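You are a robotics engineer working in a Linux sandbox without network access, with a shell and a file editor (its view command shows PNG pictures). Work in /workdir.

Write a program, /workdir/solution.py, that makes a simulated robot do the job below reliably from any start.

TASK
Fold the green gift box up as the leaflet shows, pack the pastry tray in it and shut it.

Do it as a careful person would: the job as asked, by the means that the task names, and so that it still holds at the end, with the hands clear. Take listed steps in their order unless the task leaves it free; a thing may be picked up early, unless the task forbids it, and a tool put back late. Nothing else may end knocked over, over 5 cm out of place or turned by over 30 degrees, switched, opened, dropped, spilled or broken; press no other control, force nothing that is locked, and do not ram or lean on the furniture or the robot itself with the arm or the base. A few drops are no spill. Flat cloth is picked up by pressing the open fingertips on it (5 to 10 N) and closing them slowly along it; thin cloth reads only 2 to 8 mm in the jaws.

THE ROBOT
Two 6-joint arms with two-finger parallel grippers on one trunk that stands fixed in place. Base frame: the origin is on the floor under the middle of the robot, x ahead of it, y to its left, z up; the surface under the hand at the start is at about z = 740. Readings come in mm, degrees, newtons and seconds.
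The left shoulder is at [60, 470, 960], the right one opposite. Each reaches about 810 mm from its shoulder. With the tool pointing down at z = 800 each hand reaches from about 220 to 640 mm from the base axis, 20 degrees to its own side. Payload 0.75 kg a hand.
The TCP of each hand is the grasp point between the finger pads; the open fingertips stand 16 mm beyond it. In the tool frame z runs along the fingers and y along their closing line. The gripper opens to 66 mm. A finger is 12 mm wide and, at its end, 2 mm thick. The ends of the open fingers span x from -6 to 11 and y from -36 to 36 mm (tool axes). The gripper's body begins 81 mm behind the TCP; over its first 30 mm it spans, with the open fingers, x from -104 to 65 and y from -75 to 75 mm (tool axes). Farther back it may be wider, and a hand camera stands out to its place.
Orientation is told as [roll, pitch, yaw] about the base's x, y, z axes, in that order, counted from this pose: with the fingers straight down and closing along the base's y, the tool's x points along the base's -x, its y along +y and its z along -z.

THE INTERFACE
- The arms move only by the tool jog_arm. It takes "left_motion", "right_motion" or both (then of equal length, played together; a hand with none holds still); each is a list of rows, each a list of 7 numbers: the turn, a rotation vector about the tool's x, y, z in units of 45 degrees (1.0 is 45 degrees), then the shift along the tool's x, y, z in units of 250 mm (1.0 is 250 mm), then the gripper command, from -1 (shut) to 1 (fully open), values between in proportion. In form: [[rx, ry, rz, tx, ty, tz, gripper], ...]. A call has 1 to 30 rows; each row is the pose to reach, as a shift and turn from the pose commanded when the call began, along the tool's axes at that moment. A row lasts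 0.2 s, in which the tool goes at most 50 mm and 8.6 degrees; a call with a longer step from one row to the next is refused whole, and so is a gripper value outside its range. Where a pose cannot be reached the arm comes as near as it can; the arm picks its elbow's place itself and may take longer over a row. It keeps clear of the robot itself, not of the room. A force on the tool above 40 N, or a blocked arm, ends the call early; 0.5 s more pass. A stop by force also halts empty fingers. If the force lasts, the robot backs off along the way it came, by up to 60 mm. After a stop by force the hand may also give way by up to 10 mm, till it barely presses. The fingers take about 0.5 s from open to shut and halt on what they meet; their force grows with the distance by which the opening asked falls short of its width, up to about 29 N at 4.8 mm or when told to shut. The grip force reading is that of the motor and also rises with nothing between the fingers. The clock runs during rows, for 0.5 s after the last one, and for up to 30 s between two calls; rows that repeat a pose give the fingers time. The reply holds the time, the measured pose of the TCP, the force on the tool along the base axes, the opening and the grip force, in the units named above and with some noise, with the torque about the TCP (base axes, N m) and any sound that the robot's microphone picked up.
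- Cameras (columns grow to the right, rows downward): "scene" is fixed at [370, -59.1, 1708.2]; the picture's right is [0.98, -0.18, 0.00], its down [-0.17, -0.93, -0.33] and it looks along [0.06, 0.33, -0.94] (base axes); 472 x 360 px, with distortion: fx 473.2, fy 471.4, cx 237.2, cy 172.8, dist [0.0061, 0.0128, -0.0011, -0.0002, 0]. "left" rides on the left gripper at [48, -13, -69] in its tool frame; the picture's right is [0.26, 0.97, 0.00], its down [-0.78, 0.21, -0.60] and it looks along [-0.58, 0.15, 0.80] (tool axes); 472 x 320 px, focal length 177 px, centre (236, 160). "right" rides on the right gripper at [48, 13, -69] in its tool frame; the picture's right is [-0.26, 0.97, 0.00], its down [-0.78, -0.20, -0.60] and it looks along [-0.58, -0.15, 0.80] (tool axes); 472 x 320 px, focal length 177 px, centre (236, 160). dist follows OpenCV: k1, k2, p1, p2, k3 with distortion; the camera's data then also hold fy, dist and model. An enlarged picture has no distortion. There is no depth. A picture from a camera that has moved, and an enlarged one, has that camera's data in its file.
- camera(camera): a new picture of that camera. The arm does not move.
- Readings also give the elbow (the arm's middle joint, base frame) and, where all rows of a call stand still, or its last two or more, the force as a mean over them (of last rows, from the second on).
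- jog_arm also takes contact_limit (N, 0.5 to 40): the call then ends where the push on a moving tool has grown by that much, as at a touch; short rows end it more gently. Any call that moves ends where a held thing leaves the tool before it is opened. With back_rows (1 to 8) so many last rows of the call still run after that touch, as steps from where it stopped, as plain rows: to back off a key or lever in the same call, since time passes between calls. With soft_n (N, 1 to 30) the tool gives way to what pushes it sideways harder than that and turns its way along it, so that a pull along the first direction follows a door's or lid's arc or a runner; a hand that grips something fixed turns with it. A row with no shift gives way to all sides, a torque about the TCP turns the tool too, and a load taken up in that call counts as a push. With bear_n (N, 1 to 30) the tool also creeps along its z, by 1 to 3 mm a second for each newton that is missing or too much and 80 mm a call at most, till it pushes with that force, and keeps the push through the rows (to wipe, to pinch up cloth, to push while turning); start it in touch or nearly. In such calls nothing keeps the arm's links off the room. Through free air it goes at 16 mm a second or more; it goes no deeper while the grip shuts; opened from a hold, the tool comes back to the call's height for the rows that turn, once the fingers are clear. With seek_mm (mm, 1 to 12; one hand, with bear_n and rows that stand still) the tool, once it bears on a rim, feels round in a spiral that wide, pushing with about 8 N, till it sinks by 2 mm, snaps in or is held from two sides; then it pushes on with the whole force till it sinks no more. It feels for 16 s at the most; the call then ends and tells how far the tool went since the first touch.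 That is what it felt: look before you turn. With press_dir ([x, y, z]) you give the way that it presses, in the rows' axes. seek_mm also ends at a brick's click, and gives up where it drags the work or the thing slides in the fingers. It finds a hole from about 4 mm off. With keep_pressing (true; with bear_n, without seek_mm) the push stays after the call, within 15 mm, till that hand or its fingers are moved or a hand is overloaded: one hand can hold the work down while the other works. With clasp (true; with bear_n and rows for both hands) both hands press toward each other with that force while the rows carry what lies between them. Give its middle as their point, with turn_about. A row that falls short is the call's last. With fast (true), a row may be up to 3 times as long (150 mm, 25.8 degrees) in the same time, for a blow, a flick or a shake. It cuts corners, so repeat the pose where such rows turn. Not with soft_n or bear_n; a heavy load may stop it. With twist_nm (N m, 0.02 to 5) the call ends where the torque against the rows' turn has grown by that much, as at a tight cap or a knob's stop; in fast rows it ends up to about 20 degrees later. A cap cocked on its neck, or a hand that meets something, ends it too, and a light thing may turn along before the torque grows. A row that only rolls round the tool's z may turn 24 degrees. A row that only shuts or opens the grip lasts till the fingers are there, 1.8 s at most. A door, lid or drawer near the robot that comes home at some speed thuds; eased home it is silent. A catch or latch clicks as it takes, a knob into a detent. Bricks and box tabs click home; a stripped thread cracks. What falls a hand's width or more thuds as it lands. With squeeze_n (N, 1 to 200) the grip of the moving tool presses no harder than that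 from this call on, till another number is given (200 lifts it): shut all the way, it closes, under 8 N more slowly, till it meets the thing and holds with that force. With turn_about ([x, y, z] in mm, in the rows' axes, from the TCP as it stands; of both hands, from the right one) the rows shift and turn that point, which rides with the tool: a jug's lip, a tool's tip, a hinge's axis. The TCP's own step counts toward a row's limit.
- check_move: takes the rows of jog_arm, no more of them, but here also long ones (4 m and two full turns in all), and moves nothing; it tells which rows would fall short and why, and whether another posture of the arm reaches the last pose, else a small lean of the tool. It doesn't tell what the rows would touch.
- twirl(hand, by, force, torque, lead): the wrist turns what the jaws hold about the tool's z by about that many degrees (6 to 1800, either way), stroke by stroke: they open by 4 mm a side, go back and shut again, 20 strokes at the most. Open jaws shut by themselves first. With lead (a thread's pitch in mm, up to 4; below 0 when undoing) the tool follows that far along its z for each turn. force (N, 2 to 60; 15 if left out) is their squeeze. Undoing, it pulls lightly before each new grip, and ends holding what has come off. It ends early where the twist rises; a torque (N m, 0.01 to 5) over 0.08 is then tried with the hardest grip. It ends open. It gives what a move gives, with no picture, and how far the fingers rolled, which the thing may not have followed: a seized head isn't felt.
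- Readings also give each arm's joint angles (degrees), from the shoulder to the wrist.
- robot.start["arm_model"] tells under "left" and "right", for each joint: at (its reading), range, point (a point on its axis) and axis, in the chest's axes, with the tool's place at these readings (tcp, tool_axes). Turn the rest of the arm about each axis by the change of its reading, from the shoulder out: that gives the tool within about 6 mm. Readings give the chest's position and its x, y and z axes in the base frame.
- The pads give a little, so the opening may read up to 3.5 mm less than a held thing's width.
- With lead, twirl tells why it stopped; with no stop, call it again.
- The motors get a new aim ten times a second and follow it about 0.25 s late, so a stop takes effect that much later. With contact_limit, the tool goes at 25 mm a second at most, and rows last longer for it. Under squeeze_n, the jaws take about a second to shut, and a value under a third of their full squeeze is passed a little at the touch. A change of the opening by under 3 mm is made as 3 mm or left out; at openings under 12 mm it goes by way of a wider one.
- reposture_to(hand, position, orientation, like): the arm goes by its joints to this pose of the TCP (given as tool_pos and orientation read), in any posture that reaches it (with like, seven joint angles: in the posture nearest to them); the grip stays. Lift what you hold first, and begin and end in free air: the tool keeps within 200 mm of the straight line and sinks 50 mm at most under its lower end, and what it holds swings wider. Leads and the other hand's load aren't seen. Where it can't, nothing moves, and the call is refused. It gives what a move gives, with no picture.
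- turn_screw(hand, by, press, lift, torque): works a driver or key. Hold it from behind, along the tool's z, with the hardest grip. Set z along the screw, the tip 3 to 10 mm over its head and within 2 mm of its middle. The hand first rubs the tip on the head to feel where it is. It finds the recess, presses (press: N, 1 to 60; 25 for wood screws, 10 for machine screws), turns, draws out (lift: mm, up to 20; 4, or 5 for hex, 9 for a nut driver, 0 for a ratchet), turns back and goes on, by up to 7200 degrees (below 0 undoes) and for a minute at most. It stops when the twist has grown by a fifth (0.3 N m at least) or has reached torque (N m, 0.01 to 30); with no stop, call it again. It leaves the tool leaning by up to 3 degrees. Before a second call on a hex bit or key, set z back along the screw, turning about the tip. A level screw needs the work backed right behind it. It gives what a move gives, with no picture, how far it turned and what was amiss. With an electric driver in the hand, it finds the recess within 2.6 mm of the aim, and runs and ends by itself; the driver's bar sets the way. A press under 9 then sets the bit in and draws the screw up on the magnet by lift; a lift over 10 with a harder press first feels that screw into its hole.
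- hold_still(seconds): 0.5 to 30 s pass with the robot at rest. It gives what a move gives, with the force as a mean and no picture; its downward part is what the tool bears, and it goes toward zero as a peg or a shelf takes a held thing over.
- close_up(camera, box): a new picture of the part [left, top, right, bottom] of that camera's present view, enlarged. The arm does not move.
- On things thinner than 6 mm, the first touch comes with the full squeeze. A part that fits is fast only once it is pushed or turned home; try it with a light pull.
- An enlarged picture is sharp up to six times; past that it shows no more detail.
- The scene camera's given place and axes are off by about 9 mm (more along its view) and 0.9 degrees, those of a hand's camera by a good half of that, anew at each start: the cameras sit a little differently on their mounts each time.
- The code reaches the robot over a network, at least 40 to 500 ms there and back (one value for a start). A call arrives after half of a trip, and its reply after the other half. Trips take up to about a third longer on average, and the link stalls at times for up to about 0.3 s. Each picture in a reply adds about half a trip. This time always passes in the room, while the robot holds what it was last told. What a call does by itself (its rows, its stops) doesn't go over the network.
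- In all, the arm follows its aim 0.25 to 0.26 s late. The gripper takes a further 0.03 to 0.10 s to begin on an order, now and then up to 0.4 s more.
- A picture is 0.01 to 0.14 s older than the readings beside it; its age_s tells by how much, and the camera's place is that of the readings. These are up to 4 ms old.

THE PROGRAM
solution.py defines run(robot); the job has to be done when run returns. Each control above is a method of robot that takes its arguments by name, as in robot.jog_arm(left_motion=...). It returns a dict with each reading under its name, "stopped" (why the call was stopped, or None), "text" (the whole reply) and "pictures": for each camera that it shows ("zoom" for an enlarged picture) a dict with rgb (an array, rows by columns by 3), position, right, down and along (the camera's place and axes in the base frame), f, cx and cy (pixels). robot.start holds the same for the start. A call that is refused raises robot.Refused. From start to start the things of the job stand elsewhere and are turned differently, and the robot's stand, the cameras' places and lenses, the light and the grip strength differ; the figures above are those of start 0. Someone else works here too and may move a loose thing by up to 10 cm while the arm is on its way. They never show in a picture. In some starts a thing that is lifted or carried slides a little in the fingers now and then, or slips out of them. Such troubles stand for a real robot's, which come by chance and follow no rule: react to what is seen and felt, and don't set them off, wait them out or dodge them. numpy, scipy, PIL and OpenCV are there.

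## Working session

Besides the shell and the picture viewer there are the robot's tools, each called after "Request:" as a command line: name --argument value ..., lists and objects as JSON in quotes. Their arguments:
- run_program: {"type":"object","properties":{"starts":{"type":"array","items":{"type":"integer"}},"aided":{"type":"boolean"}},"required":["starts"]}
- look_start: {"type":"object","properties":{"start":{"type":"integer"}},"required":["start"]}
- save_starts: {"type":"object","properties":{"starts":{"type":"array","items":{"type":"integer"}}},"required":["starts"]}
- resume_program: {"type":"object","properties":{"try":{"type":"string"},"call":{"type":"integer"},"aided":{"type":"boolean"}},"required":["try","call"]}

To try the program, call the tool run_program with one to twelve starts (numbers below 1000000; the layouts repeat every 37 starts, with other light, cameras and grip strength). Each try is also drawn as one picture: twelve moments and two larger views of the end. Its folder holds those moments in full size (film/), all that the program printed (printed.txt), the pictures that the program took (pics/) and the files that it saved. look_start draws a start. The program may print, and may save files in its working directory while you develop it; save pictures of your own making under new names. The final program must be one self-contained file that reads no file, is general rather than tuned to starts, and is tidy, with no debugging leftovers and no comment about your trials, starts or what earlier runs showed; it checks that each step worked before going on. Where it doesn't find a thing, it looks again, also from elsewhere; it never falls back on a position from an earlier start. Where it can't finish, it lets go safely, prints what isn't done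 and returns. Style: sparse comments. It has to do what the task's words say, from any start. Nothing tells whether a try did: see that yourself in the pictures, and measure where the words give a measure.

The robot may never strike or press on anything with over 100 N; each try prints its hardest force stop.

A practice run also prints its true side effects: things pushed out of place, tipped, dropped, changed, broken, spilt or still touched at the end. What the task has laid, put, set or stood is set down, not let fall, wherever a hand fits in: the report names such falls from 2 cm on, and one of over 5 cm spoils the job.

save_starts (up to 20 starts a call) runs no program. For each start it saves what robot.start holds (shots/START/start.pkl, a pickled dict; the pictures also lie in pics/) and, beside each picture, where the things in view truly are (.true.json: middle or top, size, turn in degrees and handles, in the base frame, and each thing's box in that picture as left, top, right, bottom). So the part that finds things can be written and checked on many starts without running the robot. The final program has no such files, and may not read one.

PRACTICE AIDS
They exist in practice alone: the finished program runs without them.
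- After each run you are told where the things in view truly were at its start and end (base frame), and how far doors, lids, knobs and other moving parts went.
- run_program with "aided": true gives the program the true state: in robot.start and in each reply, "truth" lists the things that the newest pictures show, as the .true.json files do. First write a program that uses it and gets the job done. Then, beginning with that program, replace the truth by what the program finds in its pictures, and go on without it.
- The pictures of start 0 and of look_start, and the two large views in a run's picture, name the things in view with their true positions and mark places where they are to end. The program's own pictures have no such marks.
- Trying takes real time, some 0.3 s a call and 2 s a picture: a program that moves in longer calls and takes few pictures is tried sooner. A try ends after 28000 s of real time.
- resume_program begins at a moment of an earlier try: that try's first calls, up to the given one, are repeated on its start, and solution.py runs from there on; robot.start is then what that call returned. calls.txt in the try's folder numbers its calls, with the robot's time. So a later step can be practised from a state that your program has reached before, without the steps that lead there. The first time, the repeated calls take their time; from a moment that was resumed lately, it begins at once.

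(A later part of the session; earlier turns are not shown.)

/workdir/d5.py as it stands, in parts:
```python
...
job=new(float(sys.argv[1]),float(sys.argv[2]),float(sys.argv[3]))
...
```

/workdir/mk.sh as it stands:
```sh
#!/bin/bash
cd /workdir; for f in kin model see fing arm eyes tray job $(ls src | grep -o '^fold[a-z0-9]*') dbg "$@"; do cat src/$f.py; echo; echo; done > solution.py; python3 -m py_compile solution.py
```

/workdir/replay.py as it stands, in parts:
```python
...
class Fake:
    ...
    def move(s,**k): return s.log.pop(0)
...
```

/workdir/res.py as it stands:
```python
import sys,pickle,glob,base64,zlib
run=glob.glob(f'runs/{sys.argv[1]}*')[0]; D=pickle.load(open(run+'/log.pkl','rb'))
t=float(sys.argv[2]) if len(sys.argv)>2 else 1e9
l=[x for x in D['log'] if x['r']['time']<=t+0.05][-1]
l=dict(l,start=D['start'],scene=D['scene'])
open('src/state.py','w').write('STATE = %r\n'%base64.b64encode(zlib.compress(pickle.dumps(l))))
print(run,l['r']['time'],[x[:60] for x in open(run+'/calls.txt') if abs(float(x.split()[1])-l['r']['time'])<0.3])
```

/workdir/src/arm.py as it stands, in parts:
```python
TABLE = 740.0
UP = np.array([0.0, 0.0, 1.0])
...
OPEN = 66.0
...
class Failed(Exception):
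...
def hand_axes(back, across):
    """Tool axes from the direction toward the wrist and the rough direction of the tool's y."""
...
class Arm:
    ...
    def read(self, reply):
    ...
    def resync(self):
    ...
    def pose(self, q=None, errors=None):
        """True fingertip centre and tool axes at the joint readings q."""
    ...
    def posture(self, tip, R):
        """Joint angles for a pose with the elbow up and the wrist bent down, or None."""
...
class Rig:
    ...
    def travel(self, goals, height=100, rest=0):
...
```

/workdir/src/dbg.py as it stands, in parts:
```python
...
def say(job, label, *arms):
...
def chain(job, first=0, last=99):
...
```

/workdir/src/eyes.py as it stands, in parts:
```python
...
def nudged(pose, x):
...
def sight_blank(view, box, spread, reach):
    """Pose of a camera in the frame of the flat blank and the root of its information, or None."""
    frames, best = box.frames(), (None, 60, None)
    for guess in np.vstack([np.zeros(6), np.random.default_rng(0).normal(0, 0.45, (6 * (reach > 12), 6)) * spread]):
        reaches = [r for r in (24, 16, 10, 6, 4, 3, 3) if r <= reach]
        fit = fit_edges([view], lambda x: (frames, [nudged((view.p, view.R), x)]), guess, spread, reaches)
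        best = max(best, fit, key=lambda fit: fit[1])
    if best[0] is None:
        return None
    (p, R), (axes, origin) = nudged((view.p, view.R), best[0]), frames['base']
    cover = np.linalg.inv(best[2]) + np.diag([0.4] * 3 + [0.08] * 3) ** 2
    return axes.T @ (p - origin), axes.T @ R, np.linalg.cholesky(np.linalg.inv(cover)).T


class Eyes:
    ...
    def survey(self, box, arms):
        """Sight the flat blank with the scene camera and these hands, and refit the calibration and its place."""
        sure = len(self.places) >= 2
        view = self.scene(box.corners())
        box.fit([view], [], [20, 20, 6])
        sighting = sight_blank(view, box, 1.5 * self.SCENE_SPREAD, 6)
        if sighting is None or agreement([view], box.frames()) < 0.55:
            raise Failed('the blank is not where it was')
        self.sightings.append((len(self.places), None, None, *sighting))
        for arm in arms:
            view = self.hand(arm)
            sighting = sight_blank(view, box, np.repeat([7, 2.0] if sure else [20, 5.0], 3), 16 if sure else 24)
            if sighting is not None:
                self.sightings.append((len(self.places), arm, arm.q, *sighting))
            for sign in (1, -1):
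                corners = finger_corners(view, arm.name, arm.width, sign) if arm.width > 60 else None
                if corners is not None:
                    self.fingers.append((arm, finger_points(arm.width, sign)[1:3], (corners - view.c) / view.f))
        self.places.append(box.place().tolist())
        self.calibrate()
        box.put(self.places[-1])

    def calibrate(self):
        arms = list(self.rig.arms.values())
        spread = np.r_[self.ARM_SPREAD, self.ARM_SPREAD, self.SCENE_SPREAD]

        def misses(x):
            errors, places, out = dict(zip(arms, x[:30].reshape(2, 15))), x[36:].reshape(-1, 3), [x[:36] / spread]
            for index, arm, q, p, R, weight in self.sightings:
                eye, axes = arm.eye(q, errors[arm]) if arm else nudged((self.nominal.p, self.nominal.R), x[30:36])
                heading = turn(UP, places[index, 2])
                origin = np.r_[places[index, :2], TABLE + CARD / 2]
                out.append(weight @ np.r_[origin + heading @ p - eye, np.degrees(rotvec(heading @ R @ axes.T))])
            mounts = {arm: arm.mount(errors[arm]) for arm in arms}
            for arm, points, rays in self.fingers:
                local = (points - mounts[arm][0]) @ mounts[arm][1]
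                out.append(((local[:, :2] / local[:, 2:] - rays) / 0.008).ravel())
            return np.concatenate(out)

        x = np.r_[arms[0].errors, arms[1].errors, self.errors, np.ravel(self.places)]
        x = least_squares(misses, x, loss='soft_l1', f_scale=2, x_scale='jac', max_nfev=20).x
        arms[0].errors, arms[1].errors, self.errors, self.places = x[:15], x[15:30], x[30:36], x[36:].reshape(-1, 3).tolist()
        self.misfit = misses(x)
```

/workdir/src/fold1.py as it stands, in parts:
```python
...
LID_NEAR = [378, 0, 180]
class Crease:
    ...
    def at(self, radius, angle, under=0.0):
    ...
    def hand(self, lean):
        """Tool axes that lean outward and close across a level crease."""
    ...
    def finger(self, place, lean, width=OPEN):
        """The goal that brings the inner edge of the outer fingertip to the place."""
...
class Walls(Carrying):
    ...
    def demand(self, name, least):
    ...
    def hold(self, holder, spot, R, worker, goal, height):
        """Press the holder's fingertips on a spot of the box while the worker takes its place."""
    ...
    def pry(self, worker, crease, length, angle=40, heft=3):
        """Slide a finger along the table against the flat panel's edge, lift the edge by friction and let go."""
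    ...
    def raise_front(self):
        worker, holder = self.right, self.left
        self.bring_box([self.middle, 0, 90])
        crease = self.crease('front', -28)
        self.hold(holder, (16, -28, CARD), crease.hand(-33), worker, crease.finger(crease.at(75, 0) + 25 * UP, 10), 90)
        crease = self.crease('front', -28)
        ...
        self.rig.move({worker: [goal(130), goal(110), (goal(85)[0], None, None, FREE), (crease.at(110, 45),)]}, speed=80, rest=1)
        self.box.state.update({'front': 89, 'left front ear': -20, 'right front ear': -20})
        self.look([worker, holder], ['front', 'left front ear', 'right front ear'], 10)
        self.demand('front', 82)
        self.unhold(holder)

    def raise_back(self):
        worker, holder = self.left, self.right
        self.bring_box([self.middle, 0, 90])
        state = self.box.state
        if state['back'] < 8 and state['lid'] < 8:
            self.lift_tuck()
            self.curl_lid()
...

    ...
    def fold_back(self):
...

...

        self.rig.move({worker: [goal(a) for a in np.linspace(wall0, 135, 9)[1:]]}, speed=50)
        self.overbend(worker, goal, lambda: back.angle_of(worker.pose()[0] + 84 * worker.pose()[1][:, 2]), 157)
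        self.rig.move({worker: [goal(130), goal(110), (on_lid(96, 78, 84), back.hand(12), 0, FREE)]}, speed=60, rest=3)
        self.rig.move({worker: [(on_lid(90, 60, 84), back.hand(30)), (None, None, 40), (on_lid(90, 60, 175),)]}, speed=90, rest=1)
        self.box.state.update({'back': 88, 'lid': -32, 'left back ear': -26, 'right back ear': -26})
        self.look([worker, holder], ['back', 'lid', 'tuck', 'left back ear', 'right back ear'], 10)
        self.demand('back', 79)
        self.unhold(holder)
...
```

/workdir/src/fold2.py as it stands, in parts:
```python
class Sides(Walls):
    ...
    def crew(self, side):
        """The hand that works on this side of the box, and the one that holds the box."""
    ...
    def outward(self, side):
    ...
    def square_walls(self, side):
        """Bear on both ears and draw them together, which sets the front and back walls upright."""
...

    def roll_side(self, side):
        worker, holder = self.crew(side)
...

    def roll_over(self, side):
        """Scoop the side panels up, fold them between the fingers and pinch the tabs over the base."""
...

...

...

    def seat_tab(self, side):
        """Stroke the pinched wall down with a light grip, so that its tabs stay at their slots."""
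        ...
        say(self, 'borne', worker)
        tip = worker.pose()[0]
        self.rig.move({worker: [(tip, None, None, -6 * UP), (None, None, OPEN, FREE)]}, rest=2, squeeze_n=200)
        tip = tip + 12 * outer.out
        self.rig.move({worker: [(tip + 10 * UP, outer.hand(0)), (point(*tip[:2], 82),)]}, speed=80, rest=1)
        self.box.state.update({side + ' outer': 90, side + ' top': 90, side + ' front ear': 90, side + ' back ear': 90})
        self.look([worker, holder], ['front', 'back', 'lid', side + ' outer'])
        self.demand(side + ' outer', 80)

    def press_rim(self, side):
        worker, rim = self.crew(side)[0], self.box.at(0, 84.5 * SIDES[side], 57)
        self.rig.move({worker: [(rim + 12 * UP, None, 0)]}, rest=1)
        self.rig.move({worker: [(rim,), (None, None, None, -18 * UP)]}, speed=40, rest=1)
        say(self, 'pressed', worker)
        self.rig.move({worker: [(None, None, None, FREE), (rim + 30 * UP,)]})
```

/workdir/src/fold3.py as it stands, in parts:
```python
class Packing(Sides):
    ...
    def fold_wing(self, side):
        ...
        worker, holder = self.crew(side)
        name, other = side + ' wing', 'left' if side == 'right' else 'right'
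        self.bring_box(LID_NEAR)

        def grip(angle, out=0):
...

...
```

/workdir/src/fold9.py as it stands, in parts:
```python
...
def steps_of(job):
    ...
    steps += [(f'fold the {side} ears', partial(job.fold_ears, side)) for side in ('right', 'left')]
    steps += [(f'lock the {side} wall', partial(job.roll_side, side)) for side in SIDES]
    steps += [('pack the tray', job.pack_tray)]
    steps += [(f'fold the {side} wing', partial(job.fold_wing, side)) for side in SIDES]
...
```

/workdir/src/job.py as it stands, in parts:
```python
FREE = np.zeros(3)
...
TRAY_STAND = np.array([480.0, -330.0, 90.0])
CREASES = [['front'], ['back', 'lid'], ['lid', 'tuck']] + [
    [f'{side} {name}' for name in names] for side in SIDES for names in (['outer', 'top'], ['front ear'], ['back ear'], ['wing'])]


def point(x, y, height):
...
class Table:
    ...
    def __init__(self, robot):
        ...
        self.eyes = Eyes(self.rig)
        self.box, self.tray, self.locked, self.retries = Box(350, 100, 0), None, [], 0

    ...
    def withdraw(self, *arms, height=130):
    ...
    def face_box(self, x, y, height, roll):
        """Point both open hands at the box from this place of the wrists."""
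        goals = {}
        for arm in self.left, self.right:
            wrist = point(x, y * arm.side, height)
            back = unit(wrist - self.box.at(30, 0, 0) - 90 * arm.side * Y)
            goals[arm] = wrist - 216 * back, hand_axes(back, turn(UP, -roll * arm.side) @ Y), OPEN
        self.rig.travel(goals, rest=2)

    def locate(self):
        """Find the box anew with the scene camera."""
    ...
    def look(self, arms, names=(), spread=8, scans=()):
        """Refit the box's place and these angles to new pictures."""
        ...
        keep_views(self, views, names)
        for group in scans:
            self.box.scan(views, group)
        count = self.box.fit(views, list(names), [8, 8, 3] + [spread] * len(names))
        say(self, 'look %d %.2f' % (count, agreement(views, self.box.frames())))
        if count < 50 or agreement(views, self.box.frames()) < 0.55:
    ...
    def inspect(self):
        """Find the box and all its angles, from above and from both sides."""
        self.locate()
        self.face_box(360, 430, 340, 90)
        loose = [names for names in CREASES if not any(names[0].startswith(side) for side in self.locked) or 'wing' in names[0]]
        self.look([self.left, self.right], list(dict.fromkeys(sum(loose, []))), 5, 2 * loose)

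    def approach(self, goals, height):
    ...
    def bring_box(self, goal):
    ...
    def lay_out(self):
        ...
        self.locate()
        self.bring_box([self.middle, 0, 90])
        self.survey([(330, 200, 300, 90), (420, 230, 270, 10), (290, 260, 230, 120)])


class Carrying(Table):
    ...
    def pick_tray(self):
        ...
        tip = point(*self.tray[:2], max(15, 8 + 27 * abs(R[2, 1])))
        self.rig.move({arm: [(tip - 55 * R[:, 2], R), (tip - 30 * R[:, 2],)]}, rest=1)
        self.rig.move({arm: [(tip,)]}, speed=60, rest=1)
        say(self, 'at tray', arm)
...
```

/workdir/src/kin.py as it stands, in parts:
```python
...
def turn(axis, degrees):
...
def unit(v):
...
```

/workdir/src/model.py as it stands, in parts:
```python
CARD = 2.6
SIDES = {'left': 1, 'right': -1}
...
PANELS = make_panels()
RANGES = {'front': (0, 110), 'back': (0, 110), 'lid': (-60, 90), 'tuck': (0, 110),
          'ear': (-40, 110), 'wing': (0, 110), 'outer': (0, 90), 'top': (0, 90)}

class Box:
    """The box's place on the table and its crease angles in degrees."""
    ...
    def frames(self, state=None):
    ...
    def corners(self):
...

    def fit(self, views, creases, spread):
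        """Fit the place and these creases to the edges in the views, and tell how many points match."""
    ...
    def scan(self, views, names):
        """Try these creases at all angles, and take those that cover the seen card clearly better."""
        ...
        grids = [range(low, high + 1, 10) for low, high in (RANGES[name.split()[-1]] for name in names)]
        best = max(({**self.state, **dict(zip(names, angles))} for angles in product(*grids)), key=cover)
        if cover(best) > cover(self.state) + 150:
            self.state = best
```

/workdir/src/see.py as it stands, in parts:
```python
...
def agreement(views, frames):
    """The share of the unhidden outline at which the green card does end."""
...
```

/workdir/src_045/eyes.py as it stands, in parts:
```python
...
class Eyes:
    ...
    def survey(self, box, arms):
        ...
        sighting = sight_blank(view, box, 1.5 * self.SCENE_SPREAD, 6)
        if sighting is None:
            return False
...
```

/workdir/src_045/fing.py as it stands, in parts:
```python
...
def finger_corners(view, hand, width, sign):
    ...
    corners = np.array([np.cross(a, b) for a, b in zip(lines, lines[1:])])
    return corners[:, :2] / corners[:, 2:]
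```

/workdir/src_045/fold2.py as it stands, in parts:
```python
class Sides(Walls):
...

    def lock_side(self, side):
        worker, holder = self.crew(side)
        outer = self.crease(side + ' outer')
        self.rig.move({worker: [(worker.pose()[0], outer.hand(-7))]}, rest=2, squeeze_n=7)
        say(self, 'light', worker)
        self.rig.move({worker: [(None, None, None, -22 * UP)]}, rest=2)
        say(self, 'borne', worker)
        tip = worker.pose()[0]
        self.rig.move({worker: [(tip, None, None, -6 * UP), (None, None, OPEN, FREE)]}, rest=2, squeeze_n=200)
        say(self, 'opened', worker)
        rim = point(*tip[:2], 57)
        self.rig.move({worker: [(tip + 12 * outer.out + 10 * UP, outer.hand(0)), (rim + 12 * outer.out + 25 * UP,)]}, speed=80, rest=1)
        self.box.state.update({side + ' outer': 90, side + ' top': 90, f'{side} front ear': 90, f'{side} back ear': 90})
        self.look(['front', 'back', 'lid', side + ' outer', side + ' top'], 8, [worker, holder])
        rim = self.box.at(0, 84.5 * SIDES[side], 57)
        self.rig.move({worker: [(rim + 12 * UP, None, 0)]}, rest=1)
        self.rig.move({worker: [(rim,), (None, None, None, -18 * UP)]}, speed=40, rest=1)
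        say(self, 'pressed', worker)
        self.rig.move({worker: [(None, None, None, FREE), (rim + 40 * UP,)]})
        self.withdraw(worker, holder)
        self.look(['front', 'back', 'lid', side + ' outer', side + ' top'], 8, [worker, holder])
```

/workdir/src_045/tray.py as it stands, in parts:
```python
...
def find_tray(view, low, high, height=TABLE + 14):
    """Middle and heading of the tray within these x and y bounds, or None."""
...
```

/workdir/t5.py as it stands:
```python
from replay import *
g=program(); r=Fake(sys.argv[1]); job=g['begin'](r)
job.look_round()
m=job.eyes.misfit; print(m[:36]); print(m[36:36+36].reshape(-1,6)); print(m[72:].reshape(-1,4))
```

```bash
cd /workdir && cat d5.py dry.py | head -120 && ./lg 046_start5 330 420 | cut -c1-200 | head -40
```

```text
from dry import *
job=new(float(sys.argv[1]),float(sys.argv[2]),float(sys.argv[3]))
for k,(name,step) in enumerate(steps_of(job)):
    if k<3 or k==9: continue
    print('##',name)
    if k==7: job.box.state['back']=82
    if k==8: job.box.state['back']=88
    step()
"""Offline dry run: posture quality and hand clearances along the planned tracks."""
import pickle, numpy as np, subprocess, sys
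from scipy.spatial import ConvexHull
src=''.join(open(f'src/{n}.py').read()+'\n\n' for n in 'kin model see fing arm eyes tray job'.split())
import glob
src+=''.join(open(f).read()+'\n\n' for f in sorted(glob.glob('src/fold*.py')))
G={}
exec(compile(src,'prog','exec'),G)
globals().update({k:v for k,v in G.items() if not k.startswith('__')})
np.set_printoptions(precision=1,suppress=True,linewidth=200)
def boxpts(x,y,z): return np.array([[a,b,c] for a in x for b in y for c in z],float)
FING=np.vstack([boxpts((-2.5,8.5),(0,2),(16.4,)),boxpts((-30,34),(4,26),(-50,)),boxpts((-25,25),(7,27),(-81,))])
RIGID=[boxpts((-35,35),(-75,75),(-81,-105)),boxpts((-104,-45),(-25,25),(-100,-145)),boxpts((30,65),(-35,35),(-60,-110)),boxpts((-45,45),(-42,42),(-105,-220))]
def surf(P,n=7):
    H=ConvexHull(P); w=np.array([[i,j,n-i-j] for i in range(n+1) for j in range(n+1-i)])/n
    return np.unique(np.vstack([w@P[s] for s in H.simplices]).round(2),axis=0), H.equations
FS=[surf(FING),surf(FING*[1,-1,1])]; RS=[surf(P) for P in RIGID]
def parts(tip,R,w):
    o=tip-R@TIP; out=[]
    for (P,E),s in zip(FS+RS,[1,-1,0,0,0,0]):
        t=o+R[:,1]*s*w/2; out.append((P@R.T+t,E,R,t))
    return out
NAMES=['f+','f-','rail','cam','side','wrist']
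def dist(part,pts):
    _,E,R,t=part
    return (((pts-t)@R)@E[:,:3].T+E[:,3]).max(1).min()
def hands(a,b):
    return min((max(dist(p,q[0]),dist(q,p[0])),NAMES[i]+'/'+NAMES[j]) for i,p in enumerate(a) for j,q in enumerate(b))
import cv2
def panel_points(box,step=4):
    out={}
    for name,(R,t) in box.frames().items():
        o=PANELS[name][3]; lo,hi=o.min(0),o.max(0)
        g=np.array([[u,v,0] for u in np.arange(lo[0],hi[0],step) for v in np.arange(lo[1],hi[1],step) if cv2.pointPolygonTest(o[:,:2].astype(np.float32),(float(u),float(v)),False)>=0]+list(RIM[OWNER==list(PANELS).index(name)]))
        out[name]=g@R.T+t
    return out
def to_box(a,box,skip=()):
    P=panel_points(box); r=[]
    for n,p in P.items():
        if n in skip: continue
        d,k=min((dist(q,p)-1.3,NAMES[i]) for i,q in enumerate(a)); r.append((round(d),n,k))
    return [x for x in sorted(r)[:4] if x[0]<15]
class Fake:
    class Refused(Exception): pass
    def __init__(s,n=3): s.start=pickle.load(open(f'shots/{n}/start.pkl','rb'))
    def hold_still(s,seconds): return None
SEG=[]
def play(self,tracks,rest=0,**o):
    n=max(2,int(max(t[-1,0] for t in tracks.values())/0.2)); self.clock+=n*0.2+0.2*rest+0.65
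    for k in np.linspace(0,1,n):
        for arm,t in tracks.items():
            row=np.array([np.interp(k*t[-1,0],t[:,0],c) for c in t.T]); arm.q=arm.want=row[1:7]; arm.grip=arm.width=row[7]; arm.push=row[8:]
        ps={a:parts(*a.pose(),a.width) for a in self.arms.values()}
        d=hands(*ps.values())
        for arm in tracks:
            tip,R=arm.pose(); lim=np.degrees(np.minimum(arm.q-arm.chain.range[:,0],arm.chain.range[:,1]-arm.q))
            SEG.append((arm.name[0],np.degrees(arm.q[4]),np.linalg.norm(tip-216*R[:,2]-arm.shoulder),lim.min(),d,min(p[0][:,2].min() for p in ps[arm][2:])-TABLE,int(lim.argmin())))
def place(self,arm,tip,R): arm.q=arm.want=arm.posture(tip,R); arm.adrift=False
def say(job,label,*arms):
    s='%5.1f %s'%(job.rig.clock,label)
    for n in 'lr':
        S=[x for x in SEG if x[0]==n]
        if S: s+=' | %s q4 %.0f reach %.0f lim %.0f(j%d) low %.0f'%(n,min(x[1] for x in S),max(x[2] for x in S),*min((x[3],x[6]) for x in S),min(x[5] for x in S))
    if SEG: s+=' | hands %.0f %s'%min(x[4] for x in SEG)
    SEG.clear(); print(s)
def click(self): self._c=getattr(self,'_c',0)+1; return self._c
Rig.clicks=property(click,lambda s,v:None)
Rig.play=play; Rig.place=place; Rig.take=lambda self,r:{'text':''}; Rig.clock=0
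G['say']=say; G['out']=print; G['TRACE']=lambda r:None
Table.look=lambda *a,**k:None; Table.locate=lambda *a:None; Packing.tray_is_in=lambda *a:True
def new(x,y,yaw,**state):
    job=Packing(Fake()); job.rig.reply={'text':'click'}
    for a in (job.left,job.right): job.rig.place(a,*job.rest_pose(a))
    job.box=Box(x,y,yaw); job.box.state.update({k.replace('_',' '):v for k,v in state.items()})
    job.middle=x; job.far=x+208
    return job
== runs/046_start5
334 swept l[28 -53 13] e[0 2 3] F[6 -6 4] w0 | 386,2 y181 RFe=112 LFe=-40 LBe=-39 F=93 B=83 lid=-40
336 look 270 0.73 | 386,2 y181 RFe=87 LFe=-40 LBe=-39 F=87 B=83 lid=-40 | est 382,-2 y180 F=87 B=83 lid=-41 LFe=-20 LBe=-38 Lo=-4 RFe=85 RBe=85 Rw=3 Ro=-2 Ri=3
## 6 fold the left ears t=340
342 look 217 0.74 | 386,2 y181 RFe=87 RBe=86 LFe=-40 F=87 B=83 lid=-41 | est 382,-1 y180 F=87 B=83 lid=-41 LFe=-20 LBe=-38 Lo=-4 RFe=85 RBe=85 Rw=3 Ro=-2 Ri=3
347 holding l[-12 -38 7] e[-0 1 4] F[-3 2 18] w0 | 389,1 y182 RFe=78 RBe=86 LFe=-40 F=87 B=82 lid=-41
354 swept r[-30 54 13] e[-3 -1 3] F[7 7 3] w0 | 389,1 y182 RFe=74 RBe=86 LFe=155 F=86 B=82 lid=-41
366 swept r[30 53 15 ] e[1 -2 4] F[7 6 3] w0 | 389,1 y182 RFe=74 RBe=86 LFe=102 F=91 B=83 lid=-43
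368 look 346 0.74 | 389,1 y182 RFe=74 RBe=86 LFe=78 B=83 lid=-43 | est 385,-2 y180 B=82 lid=-41 LFe=85 LBe=85 Lo=-4 RFe=85 RBe=85 Rw=3 Ro=-2 Ri=3
## 7 lock the left wall t=372
374 look 231 0.78 | 388,2 y182 RFe=74 RBe=86 LFe=78 B=83 lid=-43 | est 384,-1 y180 B=82 lid=-41 LFe=85 LBe=85 Lo=-4 RFe=85 RBe=85 Rw=3 Ro=-2 Ri=3
379 holding l[-11 -27 7] e[0 0 4] F[4 -5 20] w0 | 389,1 y182 RFe=74 RBe=86 LFe=78 B=83 lid=-43
387 squared r[-5 69 51] e[-5 -0 0] F[0 1 6] w38 | 389,1 y182 RFe=74 RBe=86 LFe=78 F=93 lid=-43
 !! stopped in row 8 (right hand): the force on the tool passed its limit at 40 N (the reading []
 ** FAILED stopped in row 8 (right hand): the force on the tool passed its limit at 40 N (the readings are from after the stop); the commanded pose is now the me
410 located | 389,0 y182 RFe=74 RBe=86 LFe=78 | est 385,-3 y180 B=82 lid=-41 LFe=85 LBe=85 Lo=-4 RFe=85 RBe=85 Rw=3 Ro=-2 Ri=3
415 look 687 0.94 | 389,0 y182 RFe=74 RBe=86 LFe=78 lid=-43 | est 385,-3 y180 F=93 B=86 lid=-39 LFe=85 LBe=85 Lw=6 Lo=2 RFe=85 RBe=85 Rw=2 Ro=-2 Ri=3
```

```bash
cd /workdir && cp -r src src_046 && python3 - <<'EOF'
import re
def sub(f, a, b):
    s=open('src/'+f).read(); assert s.count(a)==1,(f,a,s.count(a)); open('src/'+f,'w').write(s.replace(a,b))
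sub('fing.py',"""    return corners[:, :2] / corners[:, 2:]""","""    corners = corners[:, :2] / corners[:, 2:]
    return corners if np.linalg.norm(np.diff(corners - guess[1:3], axis=0)) < 4.5 else None""")
sub('eyes.py',"""    if best[0] is None:
        return None
    (p, R), (axes, origin) = nudged((view.p, view.R), best[0]), frames['base']
""","""    if best[0] is None:
        return None
    view.p, view.R = p, R = nudged((view.p, view.R), best[0])
    if agreement([view], frames) < 0.7:
        return None
    axes, origin = frames['base']
""")
sub('eyes.py',"""        if sighting is None or agreement([view], box.frames()) < 0.55:""","""        if sighting is None:""")
sub('eyes.py',"""        x = least_squares(misses, x, loss='soft_l1', f_scale=2, x_scale='jac', max_nfev=20).x
""","""        for loss in 'soft_l1', 'cauchy':
            x = least_squares(misses, x, loss=loss, f_scale=2.5, x_scale='jac', max_nfev=12).x
""")
sub('arm.py',"""                for arm in tracks:
                    arm.resync()""","""                for arm in self.arms.values() if reply['stopped'] else tracks:
                    arm.resync()""")
sub('model.py',"""RANGES = {'front': (0, 110), 'back': (0, 110), 'lid': (-60, 90), 'tuck': (0, 110),
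          'ear': (-40, 110), 'wing': (0, 110), 'outer': (0, 90), 'top': (0, 90)}""",
"""RANGES = {'front': (0, 110), 'back': (0, 110), 'lid': (-60, 90), 'tuck': (0, 110),
          'ear': (-40, 110), 'wing': (0, 110), 'outer': (0, 70), 'top': (0, 70)}""")
sub('model.py',"""        best = max(({**self.state, **dict(zip(names, angles))} for angles in product(*grids)), key=cover)
""","""        options = [*product(*grids), [90] * len(names)]
        best = max(({**self.state, **dict(zip(names, angles))} for angles in options), key=cover)
""")
# job
sub('job.py',"""CREASES = [['front'], ['back', 'lid'], ['lid', 'tuck']] + [
    [f'{side} {name}' for name in names] for side in SIDES for names in (['outer', 'top'], ['front ear'], ['back ear'], ['wing'])]
""","")
sub('job.py',"""        self.box, self.tray, self.locked, self.retries = Box(350, 100, 0), None, [], 0""",
"""        self.box, self.tray, self.loose, self.clicked, self.retries = Box(350, 100, 0), None, [], [], 0""")
sub('job.py',"""        for arm in self.left, self.right:
            wrist = point(x, y * arm.side, height)
            back = unit(wrist - self.box.at(30, 0, 0) - 90 * arm.side * Y)
            goals[arm] = wrist - 216 * back, hand_axes(back, turn(UP, -roll * arm.side) @ Y), OPEN
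        self.rig.travel(goals, rest=2)""","""        for arm, share, lift in product((self.left, self.right), (1, 0.75, 0.5, 0), (0, 50)):
            wrist = point(x, y * arm.side, height + lift)
            back = unit(wrist - self.box.at(30, 0, 0) - 90 * arm.side * Y)
            tip, R = wrist - 216 * back, hand_axes(back, turn(UP, -share * roll * arm.side) @ Y)
            if arm not in goals and all(arm.posture(np.r_[tip[:2], z], R) is not None for z in (tip[2], max(tip[2], TABLE + 100))):
                goals[arm] = tip, R, OPEN
        if goals:
            self.rig.travel(goals, rest=2)""")
sub('job.py',"""        for group in scans:
            self.box.scan(views, group)
        count = self.box.fit(views, list(names), [8, 8, 3] + [spread] * len(names))
""","""        if scans:
            self.box.fit(views, [], [8, 8, 3])
        for group in scans:
            self.box.scan(views, group)
        names = [name for name in names if not self.box.hidden(name)]
        count = self.box.fit(views, names, [8, 8, 3] + [spread] * len(names))
""")
sub('job.py',"""        \"\"\"Find the box and all its angles, from above and from both sides.\"\"\"
        self.locate()
        self.face_box(360, 430, 340, 90)
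        loose = [names for names in CREASES if not any(names[0].startswith(side) for side in self.locked) or 'wing' in names[0]]
        self.look([self.left, self.right], list(dict.fromkeys(sum(loose, []))), 5, 2 * loose)
""","""        \"\"\"Find the box and the angles of the creases that have been worked on, from above and from both sides.\"\"\"
        self.locate()
        if self.loose:
            self.face_box(360, 430, 340, 90)
            groups = [names for names in self.loose if not ('ear' in names[0] and self.box.hidden(names[0]))]
            self.look([self.left, self.right], list(dict.fromkeys(sum(groups, []))), 5, 2 * groups)

    def loosen(self, *groups):
        self.loose += [names for names in groups if names not in self.loose]
""")
sub('model.py',"""    def fit(self, views""","""    def standing(self, side):
        return self.state[side + ' outer'] == 90

    def hidden(self, name):
        \"\"\"Whether this crease is part of a side wall that has been rolled over.\"\"\"
        return name.endswith(('outer', 'top', 'ear')) and self.standing(name.split()[0])

    def fit(self, views""")
sub('job.py',"""        self.rig.move({arm: [(tip - 55 * R[:, 2], R), (tip - 30 * R[:, 2],)]}, rest=1)
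""","""        self.rig.move({arm: [(tip - 55 * R[:, 2], R), (tip - 26 * R[:, 2],)]}, rest=1)
        place = find_tray(self.eyes.hand(arm), tip[:2] - 20, tip[:2] + 20)
        if place is None or np.hypot(*(place - tip)[:2]) > 8:
            raise Failed('the tray is no longer under the hand')
""")
# walls
sub('fold1.py',"""        self.bring_box([self.middle, 0, 90])
        crease = self.crease('front', -28)
""","""        ears = [side + ' front ear' for side in SIDES]
        self.loosen(['front'], *([ear] for ear in ears))
        self.bring_box([self.middle, 0, 90])
        crease = self.crease('front', -28)
""")
sub('fold1.py',"""        self.box.state.update({'front': 89, 'left front ear': -20, 'right front ear': -20})
        self.look([worker, holder], ['front', 'left front ear', 'right front ear'], 10)
""","""        self.box.state.update(dict.fromkeys(ears, -30), front=90)
        self.look([worker, holder], ['front'] + ears, 10, [[ear] for ear in ears])
""")
sub('fold1.py',"""        worker, holder = self.left, self.right
        self.bring_box([self.middle, 0, 90])
        state = self.box.state
""","""        worker, holder = self.left, self.right
        self.loosen(['back', 'lid'], ['lid', 'tuck'], *([side + ' back ear'] for side in SIDES))
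        self.bring_box([self.middle, 0, 90])
        state = self.box.state
""")
sub('fold1.py',"""84 * worker.pose()[1][:, 2]), 157)""","""84 * worker.pose()[1][:, 2]), 160)""")
sub('fold1.py',"""        self.box.state.update({'back': 88, 'lid': -32, 'left back ear': -26, 'right back ear': -26})
        self.look([worker, holder], ['back', 'lid', 'tuck', 'left back ear', 'right back ear'], 10)
""","""        ears = [side + ' back ear' for side in SIDES]
        self.box.state.update(dict.fromkeys(ears, -34), back=88, lid=-37)
        self.look([worker, holder], ['front', 'back', 'lid', 'tuck'] + ears, 10, [[ear] for ear in ears])
""")
s=open('src/fold2.py').read()
a=s.index("    def roll_side(self"); b=s.index("    def roll_over(self")
s=s[:a]+'''    def lock_side(self, side):
        worker, holder = self.crew(side)
        self.loosen([side + ' outer', side + ' top'])
        self.bring_box(LID_NEAR)
        clicks = self.rig.clicks
        if not (self.box.standing(side) and side in self.clicked):
            self.clicked = [other for other in self.clicked if other != side]
            self.lift_side(side)
            self.roll_over(side)
            self.seat_tab(side)
        self.press_rim(side)
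        if self.rig.clicks > clicks:
            self.clicked.append(side)
        self.withdraw(worker, holder)
        self.look([], ['front', 'back', 'lid'], scans=[[side + ' outer', side + ' top']])
        self.demand(side + ' outer', 90)
        if side not in self.clicked and self.retries < 2:
            raise Failed(f'the {side} wall did not click home')

    def check_sides(self):
        self.inspect()
        for side in SIDES:
            if not self.box.standing(side):
                self.lock_side(side)
                raise Failed(f'the {side} wall had sprung open')

    def lift_side(self, side):
        """Hold the box and raise the side panels' edge enough for a finger to get under it."""
        worker, holder = self.crew(side)
        outer = self.crease(side + ' outer', -18)
        ready = outer.finger(outer.at(125, 0) + 40 * UP, 10)
        self.hold(holder, (-12, -28 * SIDES[side], CARD), outer.hand(-20), worker, ready, 85)
        if self.box.state[side + ' outer'] < 10:
            if min(self.box.state['front'], self.box.state['back']) < 86:
                self.square_walls(side)
                self.rig.move({worker: [ready]})
            if self.box.state[side + ' top'] < 4:
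                top = self.crease(side + ' top', -18)
                top.origin += 3.4 * top.out
                self.pry(worker, top, 56.1, 55, 1)
                self.box.state[side + ' top'] = 8
        outer = self.crease(side + ' outer')
        self.rig.move({worker: [(outer.at(135, 0) + 25 * UP, outer.hand(50), 0)]}, rest=1)
        self.look([worker], ['front', 'back', side + ' top'], 5)
        self.demand(side + ' top', 3.5)

'''+s[b:]
a=s.index("        tip = worker.pose()[0]\n        self.rig.move({worker: [(tip, None, None, -6")
s=s[:a]+'''        tip = worker.pose()[0]
        self.rig.move({worker: [(tip, None, None, -6 * UP), (None, None, 20, FREE), (None, None, None, None, 0.4),
                                (point(*tip[:2], 14),), (None, None, OPEN)]}, speed=40, rest=2, squeeze_n=200)
        tip = point(*(tip + 12 * outer.out)[:2], 24)
        self.rig.move({worker: [(tip, outer.hand(0)), (tip + 58 * UP,)]}, speed=80, rest=1)
        self.box.state.update({f'{side} {name}': 90 for name in ('outer', 'top', 'front ear', 'back ear')})

    def press_rim(self, side):
        """Press the rolled wall's top down, which sinks the tabs into their slots."""
        worker, holder = self.crew(side)
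        rim, R = lambda: self.box.at(0, 84.5 * SIDES[side], 57), self.crease(side + ' outer').hand(0)
        self.rig.travel({worker: (rim() + 12 * self.outward(side) + 25 * UP, R, OPEN)}, 80, 1)
        self.look([worker, holder], ['front', 'back', 'lid'], scans=[[side + ' outer', side + ' top']])
        self.demand(side + ' outer', 90)
        self.rig.move({worker: [(rim() + 12 * UP, None, 0)]}, rest=1)
        self.rig.move({worker: [(rim(),)] + 2 * [(None, None, None, -19 * UP), (None, None, None, -4 * UP)]}, speed=40)
        say(self, 'pressed', worker)
        self.rig.move({worker: [(None, None, None, FREE), (rim() + 30 * UP,)]})
'''
open('src/fold2.py','w').write(s)
sub('fold3.py',"""        name, other = side + ' wing', 'left' if side == 'right' else 'right'
""","""        name, other = side + ' wing', 'left' if side == 'right' else 'right'
        self.loosen([name])
""")
sub('fold9.py',"""partial(job.roll_side, side)) for side in SIDES]
    steps += [('pack the tray', job.pack_tray)]""","""partial(job.lock_side, side)) for side in SIDES]
    steps += [('check the side walls', job.check_sides), ('pack the tray', job.pack_tray)]""")
EOF
sed -i 's/if k<3 or k==9: continue/if k<3 or k in (9,10): continue/' d5.py
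./mk.sh e && python3 t5.py 046_start0 | grep -v '^ *\[' ; for p in "335 0 90" "410 25 80" "410 -25 100"; do echo "#### $p"; python3 d5.py $p 2>&1 | tail -70 | awk '/Error|Failed/ || /q4 (1[0-9]|[0-9]) / || /lim [0-4]\(/ || /hands (-|[0-9] )/'; done
```

```text
  4.0 located | box 371,242,741 y-26 t0 tray 541,-13,754 y-152 t0  | est 371.3,242.5 y-26.5 
  8.4 survey | box 371,242,741 y-26 t0 tray 541,-13,754 y-152 t0  | est 376.7,238.3 y-26.6 
     n 3 2 misfit 1.7468582424393273
 14.2 survey | box 371,242,741 y-26 t0 tray 541,-13,754 y-152 t0  | est 374.5,238.5 y-26.4 
     n 6 5 misfit 1.7417874910447657
#### 335 0 90
 29.6 holding | l q4 28 reach 454 lim 27(j1) low 45 | r q4 18 reach 542 lim 12(j1) low 25 | hands 21 rail/rail
 35.2 pried | l q4 29 reach 355 lim 45(j1) low 75 | hands 8 rail/rail
 44.5 holding | l q4 30 reach 355 lim 43(j2) low 51 | r q4 15 reach 542 lim 12(j1) low 25 | hands 8 rail/rail
 63.0 held 160 160 | l q4 35 reach 471 lim 40(j1) low 68 | hands 3 f-/rail
 83.2 turned | l q4 38 reach 473 lim 40(j1) low 160 | r q4 33 reach 565 lim 15(j1) low 61 | hands 3 f-/rail
#### 410 25 80
Failed: the box could not be brought between the hands
#### 410 -25 100
Failed: the box could not be brought between the hands
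```

```bash
cd /workdir && for p in "408 22 81" "408 -22 99" "408 22 99" "312 22 81" "312 -22 99"; do echo "#### $p"; python3 d5.py $p 2>&1 | tail -70 | awk '/Error|Failed/ || /q4 (1[0-4]|[0-9]|-[0-9]+) / || /lim -?[0-4]\(/ || /hands (-|[0-2] )/ || /reach (59[3-9]|6..)/'; done
```

```text
#### 408 22 81
Failed: the right hand cannot reach [431. 170. 815.]
#### 408 -22 99
#### 408 22 99
 29.6 holding | l q4 29 reach 474 lim 25(j1) low 45 | r q4 30 reach 582 lim 2(j1) low 25 | hands 17 rail/rail
 44.5 holding | l q4 30 reach 371 lim 44(j2) low 51 | r q4 23 reach 582 lim 2(j1) low 25 | hands 8 rail/rail
#### 312 22 81
#### 312 -22 99
 30.0 holding | l q4 19 reach 441 lim 29(j1) low 45 | r q4 10 reach 502 lim 19(j1) low 25 | hands 17 rail/rail
Failed: the left hand cannot reach [272. 232. 790.]
```

```bash
cd /workdir && cat > src/e.py <<'EOF'
def script(job):
    job.loose = [['front'], ['back', 'lid'], ['lid', 'tuck']]
    chain(job, 7)
EOF
python3 res.py 046_start10 279.5 && ./mk.sh state e
```

```text
runs/046_start10 278.8 ['165 278.8 s jog_arm\n']
```

Request:
resume_program --try "046_start10" --call 165 --aided true

```text
start 10: the program ran to its end; ended at 615 s after 172 calls; force stops 0; side effects: none; picture: runs/047_start10/film.png
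truly, at the start (base frame, mm): green gift box middle [319.0, 105.0, 741.0], turned -55.0 degrees; pastry tray middle [324.0, -139.0, 754.0], turned -107.0 degrees; green gift box inside top [322.0, 108.0, 743.0], turned -55.0 degrees; green gift box right front ear middle [318.0, -27.0, 741.0], turned to -0.0 degrees (shut 90.0, open 0.0); green gift box left lid wing middle [391.0, 275.0, 741.0], turned to 0.0 degrees (shut 90.0, open 0.0); green gift box right inner wall middle [422.0, -39.0, 741.0], turned to -0.0 degrees (shut 90.0, open 0.0); green gift box right wall top middle [404.0, -14.0, 741.0], turned to -0.0 degrees (shut 90.0, open 0.0); green gift box right outer wall middle [387.0, 11.0, 741.0], turned to -0.0 degrees (shut 90.0, open 0.0); green gift box lid middle [447.0, 196.0, 741.0], turned to -0.0 degrees (shut 90.0, open 0.0); green gift box tuck flap middle [507.0, 239.0, 741.0], turned to -0.0 degrees (shut 90.0, open 0.0); green gift box left back ear middle [320.0, 238.0, 741.0], turned to 0.0 degrees (shut 90.0, open 0.0); green gift box back wall middle [384.0, 151.0, 741.0], turned to -0.0 degrees (shut 90.0, open 0.0); green gift box front wall middle [255.0, 60.0, 741.0], turned to 0.0 degrees (shut 90.0, open 0.0); green gift box right back ear middle [445.0, 63.0, 741.0], turned to 0.0 degrees (shut 90.0, open 0.0); green gift box left outer wall middle [252.0, 200.0, 741.0], turned to -0.0 degrees (shut 90.0, open 0.0); green gift box left wall top middle [234.0, 225.0, 741.0], turned to -0.0 degrees (shut 90.0, open 0.0)
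truly, at the end (base frame, mm): green gift box middle [393.0, 2.0, 741.0], turned 90.0 degrees; green gift box left wall top middle [393.0, -84.0, 797.0], turned to 89.1 degrees (shut 90.0, open 0.0); green gift box right wall top middle [393.0, 87.0, 797.0], turned to 90.3 degrees (shut 90.0, open 0.0); green gift box left outer wall middle [393.0, -87.0, 769.0], turned to 89.5 degrees (shut 90.0, open 0.0); green gift box right outer wall middle [393.0, 90.0, 769.0], turned to 89.5 degrees (shut 90.0, open 0.0); green gift box left inner wall middle [393.0, -80.0, 770.0], turned to 90.2 degrees (shut 90.0, open 0.0); green gift box right inner wall middle [393.0, 83.0, 770.0], turned to 88.9 degrees (shut 90.0, open 0.0); green gift box left lid wing middle [392.0, -75.0, 775.0], turned to 91.6 degrees (shut 90.0, open 0.0); green gift box right lid wing middle [392.0, 79.0, 775.0], turned to 90.1 degrees (shut 90.0, open 0.0)
truly, parts that move: green gift box right front ear turns from 90 (shut) to 0 (open) degrees: -0 at the start, -53.1 to 152.2 on the way, 89.4 at the end; green gift box left lid wing turns from 90 (shut) to 0 (open) degrees: 0 at the start, 0 to 156.3 on the way, 91.6 at the end; green gift box right inner wall turns from 90 (shut) to 0 (open) degrees: -0 at the start, -0.1 to 110.7 on the way, 88.9 at the end; green gift box right wall top turns from 90 (shut) to 0 (open) degrees: -0 at the start, -0.2 to 99.2 on the way, 90.3 at the end; green gift box right outer wall turns from 90 (shut) to 0 (open) degrees: -0 at the start, -0 to 90.4 on the way, 89.5 at the end; green gift box lid turns from 90 (shut) to 0 (open) degrees: -0 at the start, -83.6 to 91.2 on the way, 91.2 at the end; green gift box tuck flap turns from 90 (shut) to 0 (open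) degrees: -0 at the start, -4.5 to 113.2 on the way, 88.3 at the end; green gift box left back ear turns from 90 (shut) to 0 (open) degrees: 0 at the start, -61 to 152.5 on the way, 89.4 at the end
Trying again: the tray is no longer under the hand
```

```bash
cd /workdir && ./lg | cut -c1-200
```

```text
== runs/047_start10
## 7 lock the left wall t=279
281 look 354 0.94 | 379,4 y180 RFe=78 RBe=84 LBe=86 F=83 B=80 lid=-40 | est 381,1 y179 F=83 B=80 lid=-40 tuck=5 LBe=85 RFe=84 RBe=83
285 holding l[-9 -29 0] e[3 -1 -2] F[2 -4 14] w0 | 379,4 y180 RFe=78 RBe=84 LBe=86 F=83 B=80 lid=-40
294 squared r[-2 69 47 ] e[-2 -0 -4 ] F[0 1 4] w38 | 379,4 y180 RFe=78 RBe=84 LFe=85 LBe=85 B=82 lid=-40
302 bearing r[-16 170 5] e[1 -0 -0] F[9 15 4] w66 | 379,4 y180 RFe=78 RBe=84 LFe=84 LBe=85 B=82 lid=-40
305 pried r[-18 146 51] e[-0 -0 -0] F[2 7 0] w66 | 379,5 y180 Lt=15 Li=42 RFe=78 RBe=84 LFe=84 LBe=85 B=82 lid=-40
309 look 352 0.96 | 379,5 y180 Li=16 RFe=78 RBe=84 LFe=84 LBe=85 B=82 lid=-40 | est 381,3 y180 B=81 lid=-40 tuck=5 LBe=85 Li=8 RFe=84 RBe=83
317 rolled r[-1 74 14] e[-1 1 0] F[5 7 4] w35 | 380,6 y180 Lt=77 Li=71 RFe=78 RBe=84 B=82 lid=-40
322 pinched r[1 82 12] e[1 -2 -0] F[6 7 5] w9 | 377,10 y179 Lt=75 Li=106 RFe=78 RBe=84 B=82
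325 borne r[1 83 2] e[0 1 -9] F[-1 0 11] w10 | 377,9 y179 Lt=79 Li=102 RFe=78 RBe=84 B=82
332 look 285 0.87 | 377,12 y180 Lt=77 Li=102 RFe=78 RBe=84 B=82 | est 377,8 y179 F=87 B=85 lid=-43 tuck=5 RFe=84 RBe=83
 !! ['heard: click']
340 pressed r[1 85 56] e[1 1 -0] F[4 6 6] w0 | 377,12 y179 Lt=90 RFe=78 RBe=84
345 look 230 0.97 | 377,11 y179 Lt=90 RFe=78 RBe=84 tuck=4 | est 378,9 y179 lid=-41 tuck=5 RFe=84 RBe=83
## 8 lock the right wall t=346
349 look 339 0.94 | 377,11 y179 Lt=90 RFe=78 lid=-41 | est 378,9 y179 lid=-41 tuck=5 RFe=84 RBe=83
353 holding r[-9 27 1] e[2 -0 -1] F[-1 -1 12] w0 | 377,11 y179 Lt=90 RFe=78 RBe=84 lid=-41
357 bearing l[-16 -168 5] e[1 1 -1 ] F[7 -13 4] w66 | 377,10 y179 Lt=90 RFe=78 RBe=84 lid=-41
360 pried l[-19 -144 49] e[-1 0 0] F[2 -7 0] w66 | 378,9 y179 Lt=90 Rt=15 Ri=39 RFe=78 RBe=84
363 look 293 0.95 | 378,9 y179 Lt=90 Ri=14 RFe=78 RBe=84 lid=-41 | est 379,6 y178 lid=-41 tuck=5 RFe=84 RBe=83 Ri=7
371 rolled l[-1 -72 15] e[-1 -0 1] F[5 -7 5] w33 | 378,8 y179 Lt=90 Rt=99 Ri=47
376 pinched l[0 -79 16] e[0 5 4] F[5 -6 8] w8 | 378,3 y179 Lt=90 Rt=69 Ri=111
 !! ['heard: click']
380 borne l[1 -80 4] e[1 -1 -11] F[-2 1 10] w10 | 377,4 y179 Lt=89 Rt=82 Ri=98
387 look 216 0.89 | 377,4 y179 Lt=89 Rt=82 Ri=97 | est 378,1 y179 lid=-42 tuck=5
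395 pressed l[1 -84 56] e[1 -0 -0] F[-1 1 6] w0 | 377,4 y179 Lt=89 Rt=90 Ri=89
400 look 164 0.96 | 377,4 y179 Lt=89 Rt=90 Ri=89 tuck=4 | est 378,2 y179 lid=-42 tuck=5
## 9 check the side walls t=400
400 located | 377,4 y179 Lt=89 Rt=90 Ri=89 tuck=4 | est 378,2 y179 lid=-42 tuck=5
405 look 506 0.98 | 377,4 y179 Lt=89 Rt=90 Ri=89 lid=-41 tuck=4 | est 379,2 y179 lid=-40 tuck=4
## 10 pack the tray t=405
 tray [484 -327 270] 0.8001602
 ** FAILED the tray is no longer under the hand
429 located | 377,4 y179 Lt=89 Rt=90 Ri=89 tuck=4 | est 378,2 y179 lid=-40 tuck=4
434 look 521 0.96 | 377,4 y179 Lt=89 Rt=90 Ri=89 lid=-41 tuck=4 | est 379,2 y179 lid=-38
 tray [402 -278 271] 0.80395883
 tray [402 -277 271] 0.79650086
 tray [403 -277 271] 0.7838284
452 at tray r[-27 280 16 ] e[-1 1 1 ] F[-2 -1 4] w66 | 377,4 y179 Lt=89 Rt=90 Ri=89 lid=-41 tuck=4
455 gripped r[-26 279 14] e[0 0 -0] F[0 0 4] w55 | 377,4 y179 Lt=89 Rt=90 Ri=89 lid=-41 tuck=4
460 look 123 0.65 | 377,4 y179 Lt=89 Rt=90 Ri=89 lid=-41 tuck=4 | est 378,3 y179 lid=-38
 tray [378 4 272 ] 0.5751005
460 over box 1 r[2 -1 89] e[0 -2 2] F[9 14 -1] w55 | 377,4 y179 Lt=89 Rt=90 Ri=89 lid=-41 tuck=4
464 set down r[2 -0 16] e[-0 0 1] F[-2 -1 3] w55 | 377,4 y179 Lt=89 Rt=90 Ri=89 lid=-41 tuck=4
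472 look 165 0.95 | 376,4 y179 Lt=89 Rt=90 Ri=89 tuck=4 | est 378,2 y179 lid=-40 tuck=4
 tray [375 4 270 ] 0.58466357
## 11 fold the left wing t=472
477 look 282 0.78 | 376,4 y179 Lt=89 Rt=90 Ri=89 lid=-41 tuck=4 | est 378,1 y179 lid=-40 tuck=4
486 look 240 0.79 | box 378,6,743 y179 t1 Lt=89 Rt=90 Ri=89 lid=-19 tuck=4 | est 381,2 y179 lid=-14 tuck=4
498 held 154 150 r[47 46 120] e[-1 -0 1] F[1 4 2] w0 | 382,10 y180 t1 Lt=89 Rt=90 Ri=89 lid=-18 tuck=4 Lw=156
508 look 130 0.90 | 384,10 y181 Lt=89 Rt=90 Ri=89 lid=-33 tuck=4 Lw=92 | est 386,7 y180 lid=-29 tuck=2 Lw=92
## 12 fold the right wing t=508
512 look 292 0.88 | 384,10 y181 Lt=89 Rt=90 Ri=89 lid=-33 tuck=4 Lw=92 | est 386,8 y180 lid=-29 tuck=2 Lw=92
521 look 205 0.85 | 388,7 y181 Lt=89 Rt=90 Ri=89 lid=-19 tuck=4 Lw=92 | est 390,6 y180 lid=-15 tuck=2 Lw=92
533 held 153 151 l[48 -46 119] e[-0 0 1 ] F[-3 1 3] w0 | 392,3 y179 Lt=89 Rt=90 Ri=89 lid=-19 tuck=4 Lw=92 Rw=154
542 look 114 0.88 | 394,4 y179 Lt=89 Rt=90 Ri=89 tuck=4 Lw=92 Rw=90 | est 395,1 y179 lid=-29 tuck=4 Lw=92 Rw=92
## 13 fold the tuck t=542
546 look 376 0.86 | 394,4 y179 Lt=89 Rt=90 Ri=89 B=91 lid=-33 tuck=4 Lw=92 Rw=90 | est 394,0 y179 lid=-29 tuck=4 Lw=92 Rw=92
551 holding l[0 -86 57] e[0 -0 -1] F[0 -1 15] w0 | 394,4 y179 Lt=89 Rt=90 Ri=89 B=91 lid=-33 tuck=4 Lw=92 Rw=90
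562 tuck bent r[81 -20 144] e[-3 -0 1] F[6 3 1] w2 l[2 -85 56] e[2 0 -1] F[-1 0 14] w0 | 392,2 y179 Lt=89 Rt=90 Ri=89 lid=-33 tuck=113 Lw=92 Rw=90
565 look 290 0.91 | 393,2 y180 Lt=89 Rt=90 Ri=89 lid=-33 tuck=64 Lw=92 Rw=90 | est 394,0 y180 lid=-31 tuck=66 Lw=92 Rw=92
## 14 shut the lid t=569
571 look 318 0.84 | 393,2 y180 Lt=89 Rt=90 Ri=89 lid=-33 tuck=64 Lw=92 Rw=90 | est 393,-1 y179 lid=-31 tuck=66 Lw=92 Rw=92
576 holding l[0 -86 57 ] e[0 -0 -1] F[0 -1 15] w0 | 393,2 y180 Lt=89 Rt=90 Ri=89 lid=-33 tuck=64 Lw=92 Rw=90
583 half shut r[-20 0 101] e[-4 0 4] F[6 5 4] w38 | 393,2 y180 Lt=89 Rt=90 Ri=89 B=91 lid=51 tuck=108 Lw=92 Rw=90
585 tuck in r[-30 1 82] e[-2 1 3] F[7 7 4] w35 | 393,2 y180 Lt=89 Rt=90 Ri=89 B=91 lid=65 tuck=110 Lw=92 Rw=90
592 pressed r[-46 -1 57] e[6 -1 -5] F[6 4 5] w48 l[0 -86 57 ] e[0 -0 -1] F[-1 0 14] w0 | 393,2 y180 Lt=89 Rt=90 Ri=89 B=91 lid=91 tuck=88 Lw=92 Rw=90
601 located | 393,2 y180 Lt=89 Rt=90 Ri=89 Lw=92 Rw=90 | est 395,-0 y179 lid=88 tuck=90 Lw=92 Rw=92
606 look 869 0.84 | 393,2 y180 Lt=89 Rt=90 Ri=89 B=91 lid=91 tuck=88 Lw=92 Rw=90 | est 395,-0 y179 lid=86 tuck=90 Lw=92 Rw=92
DONE
```

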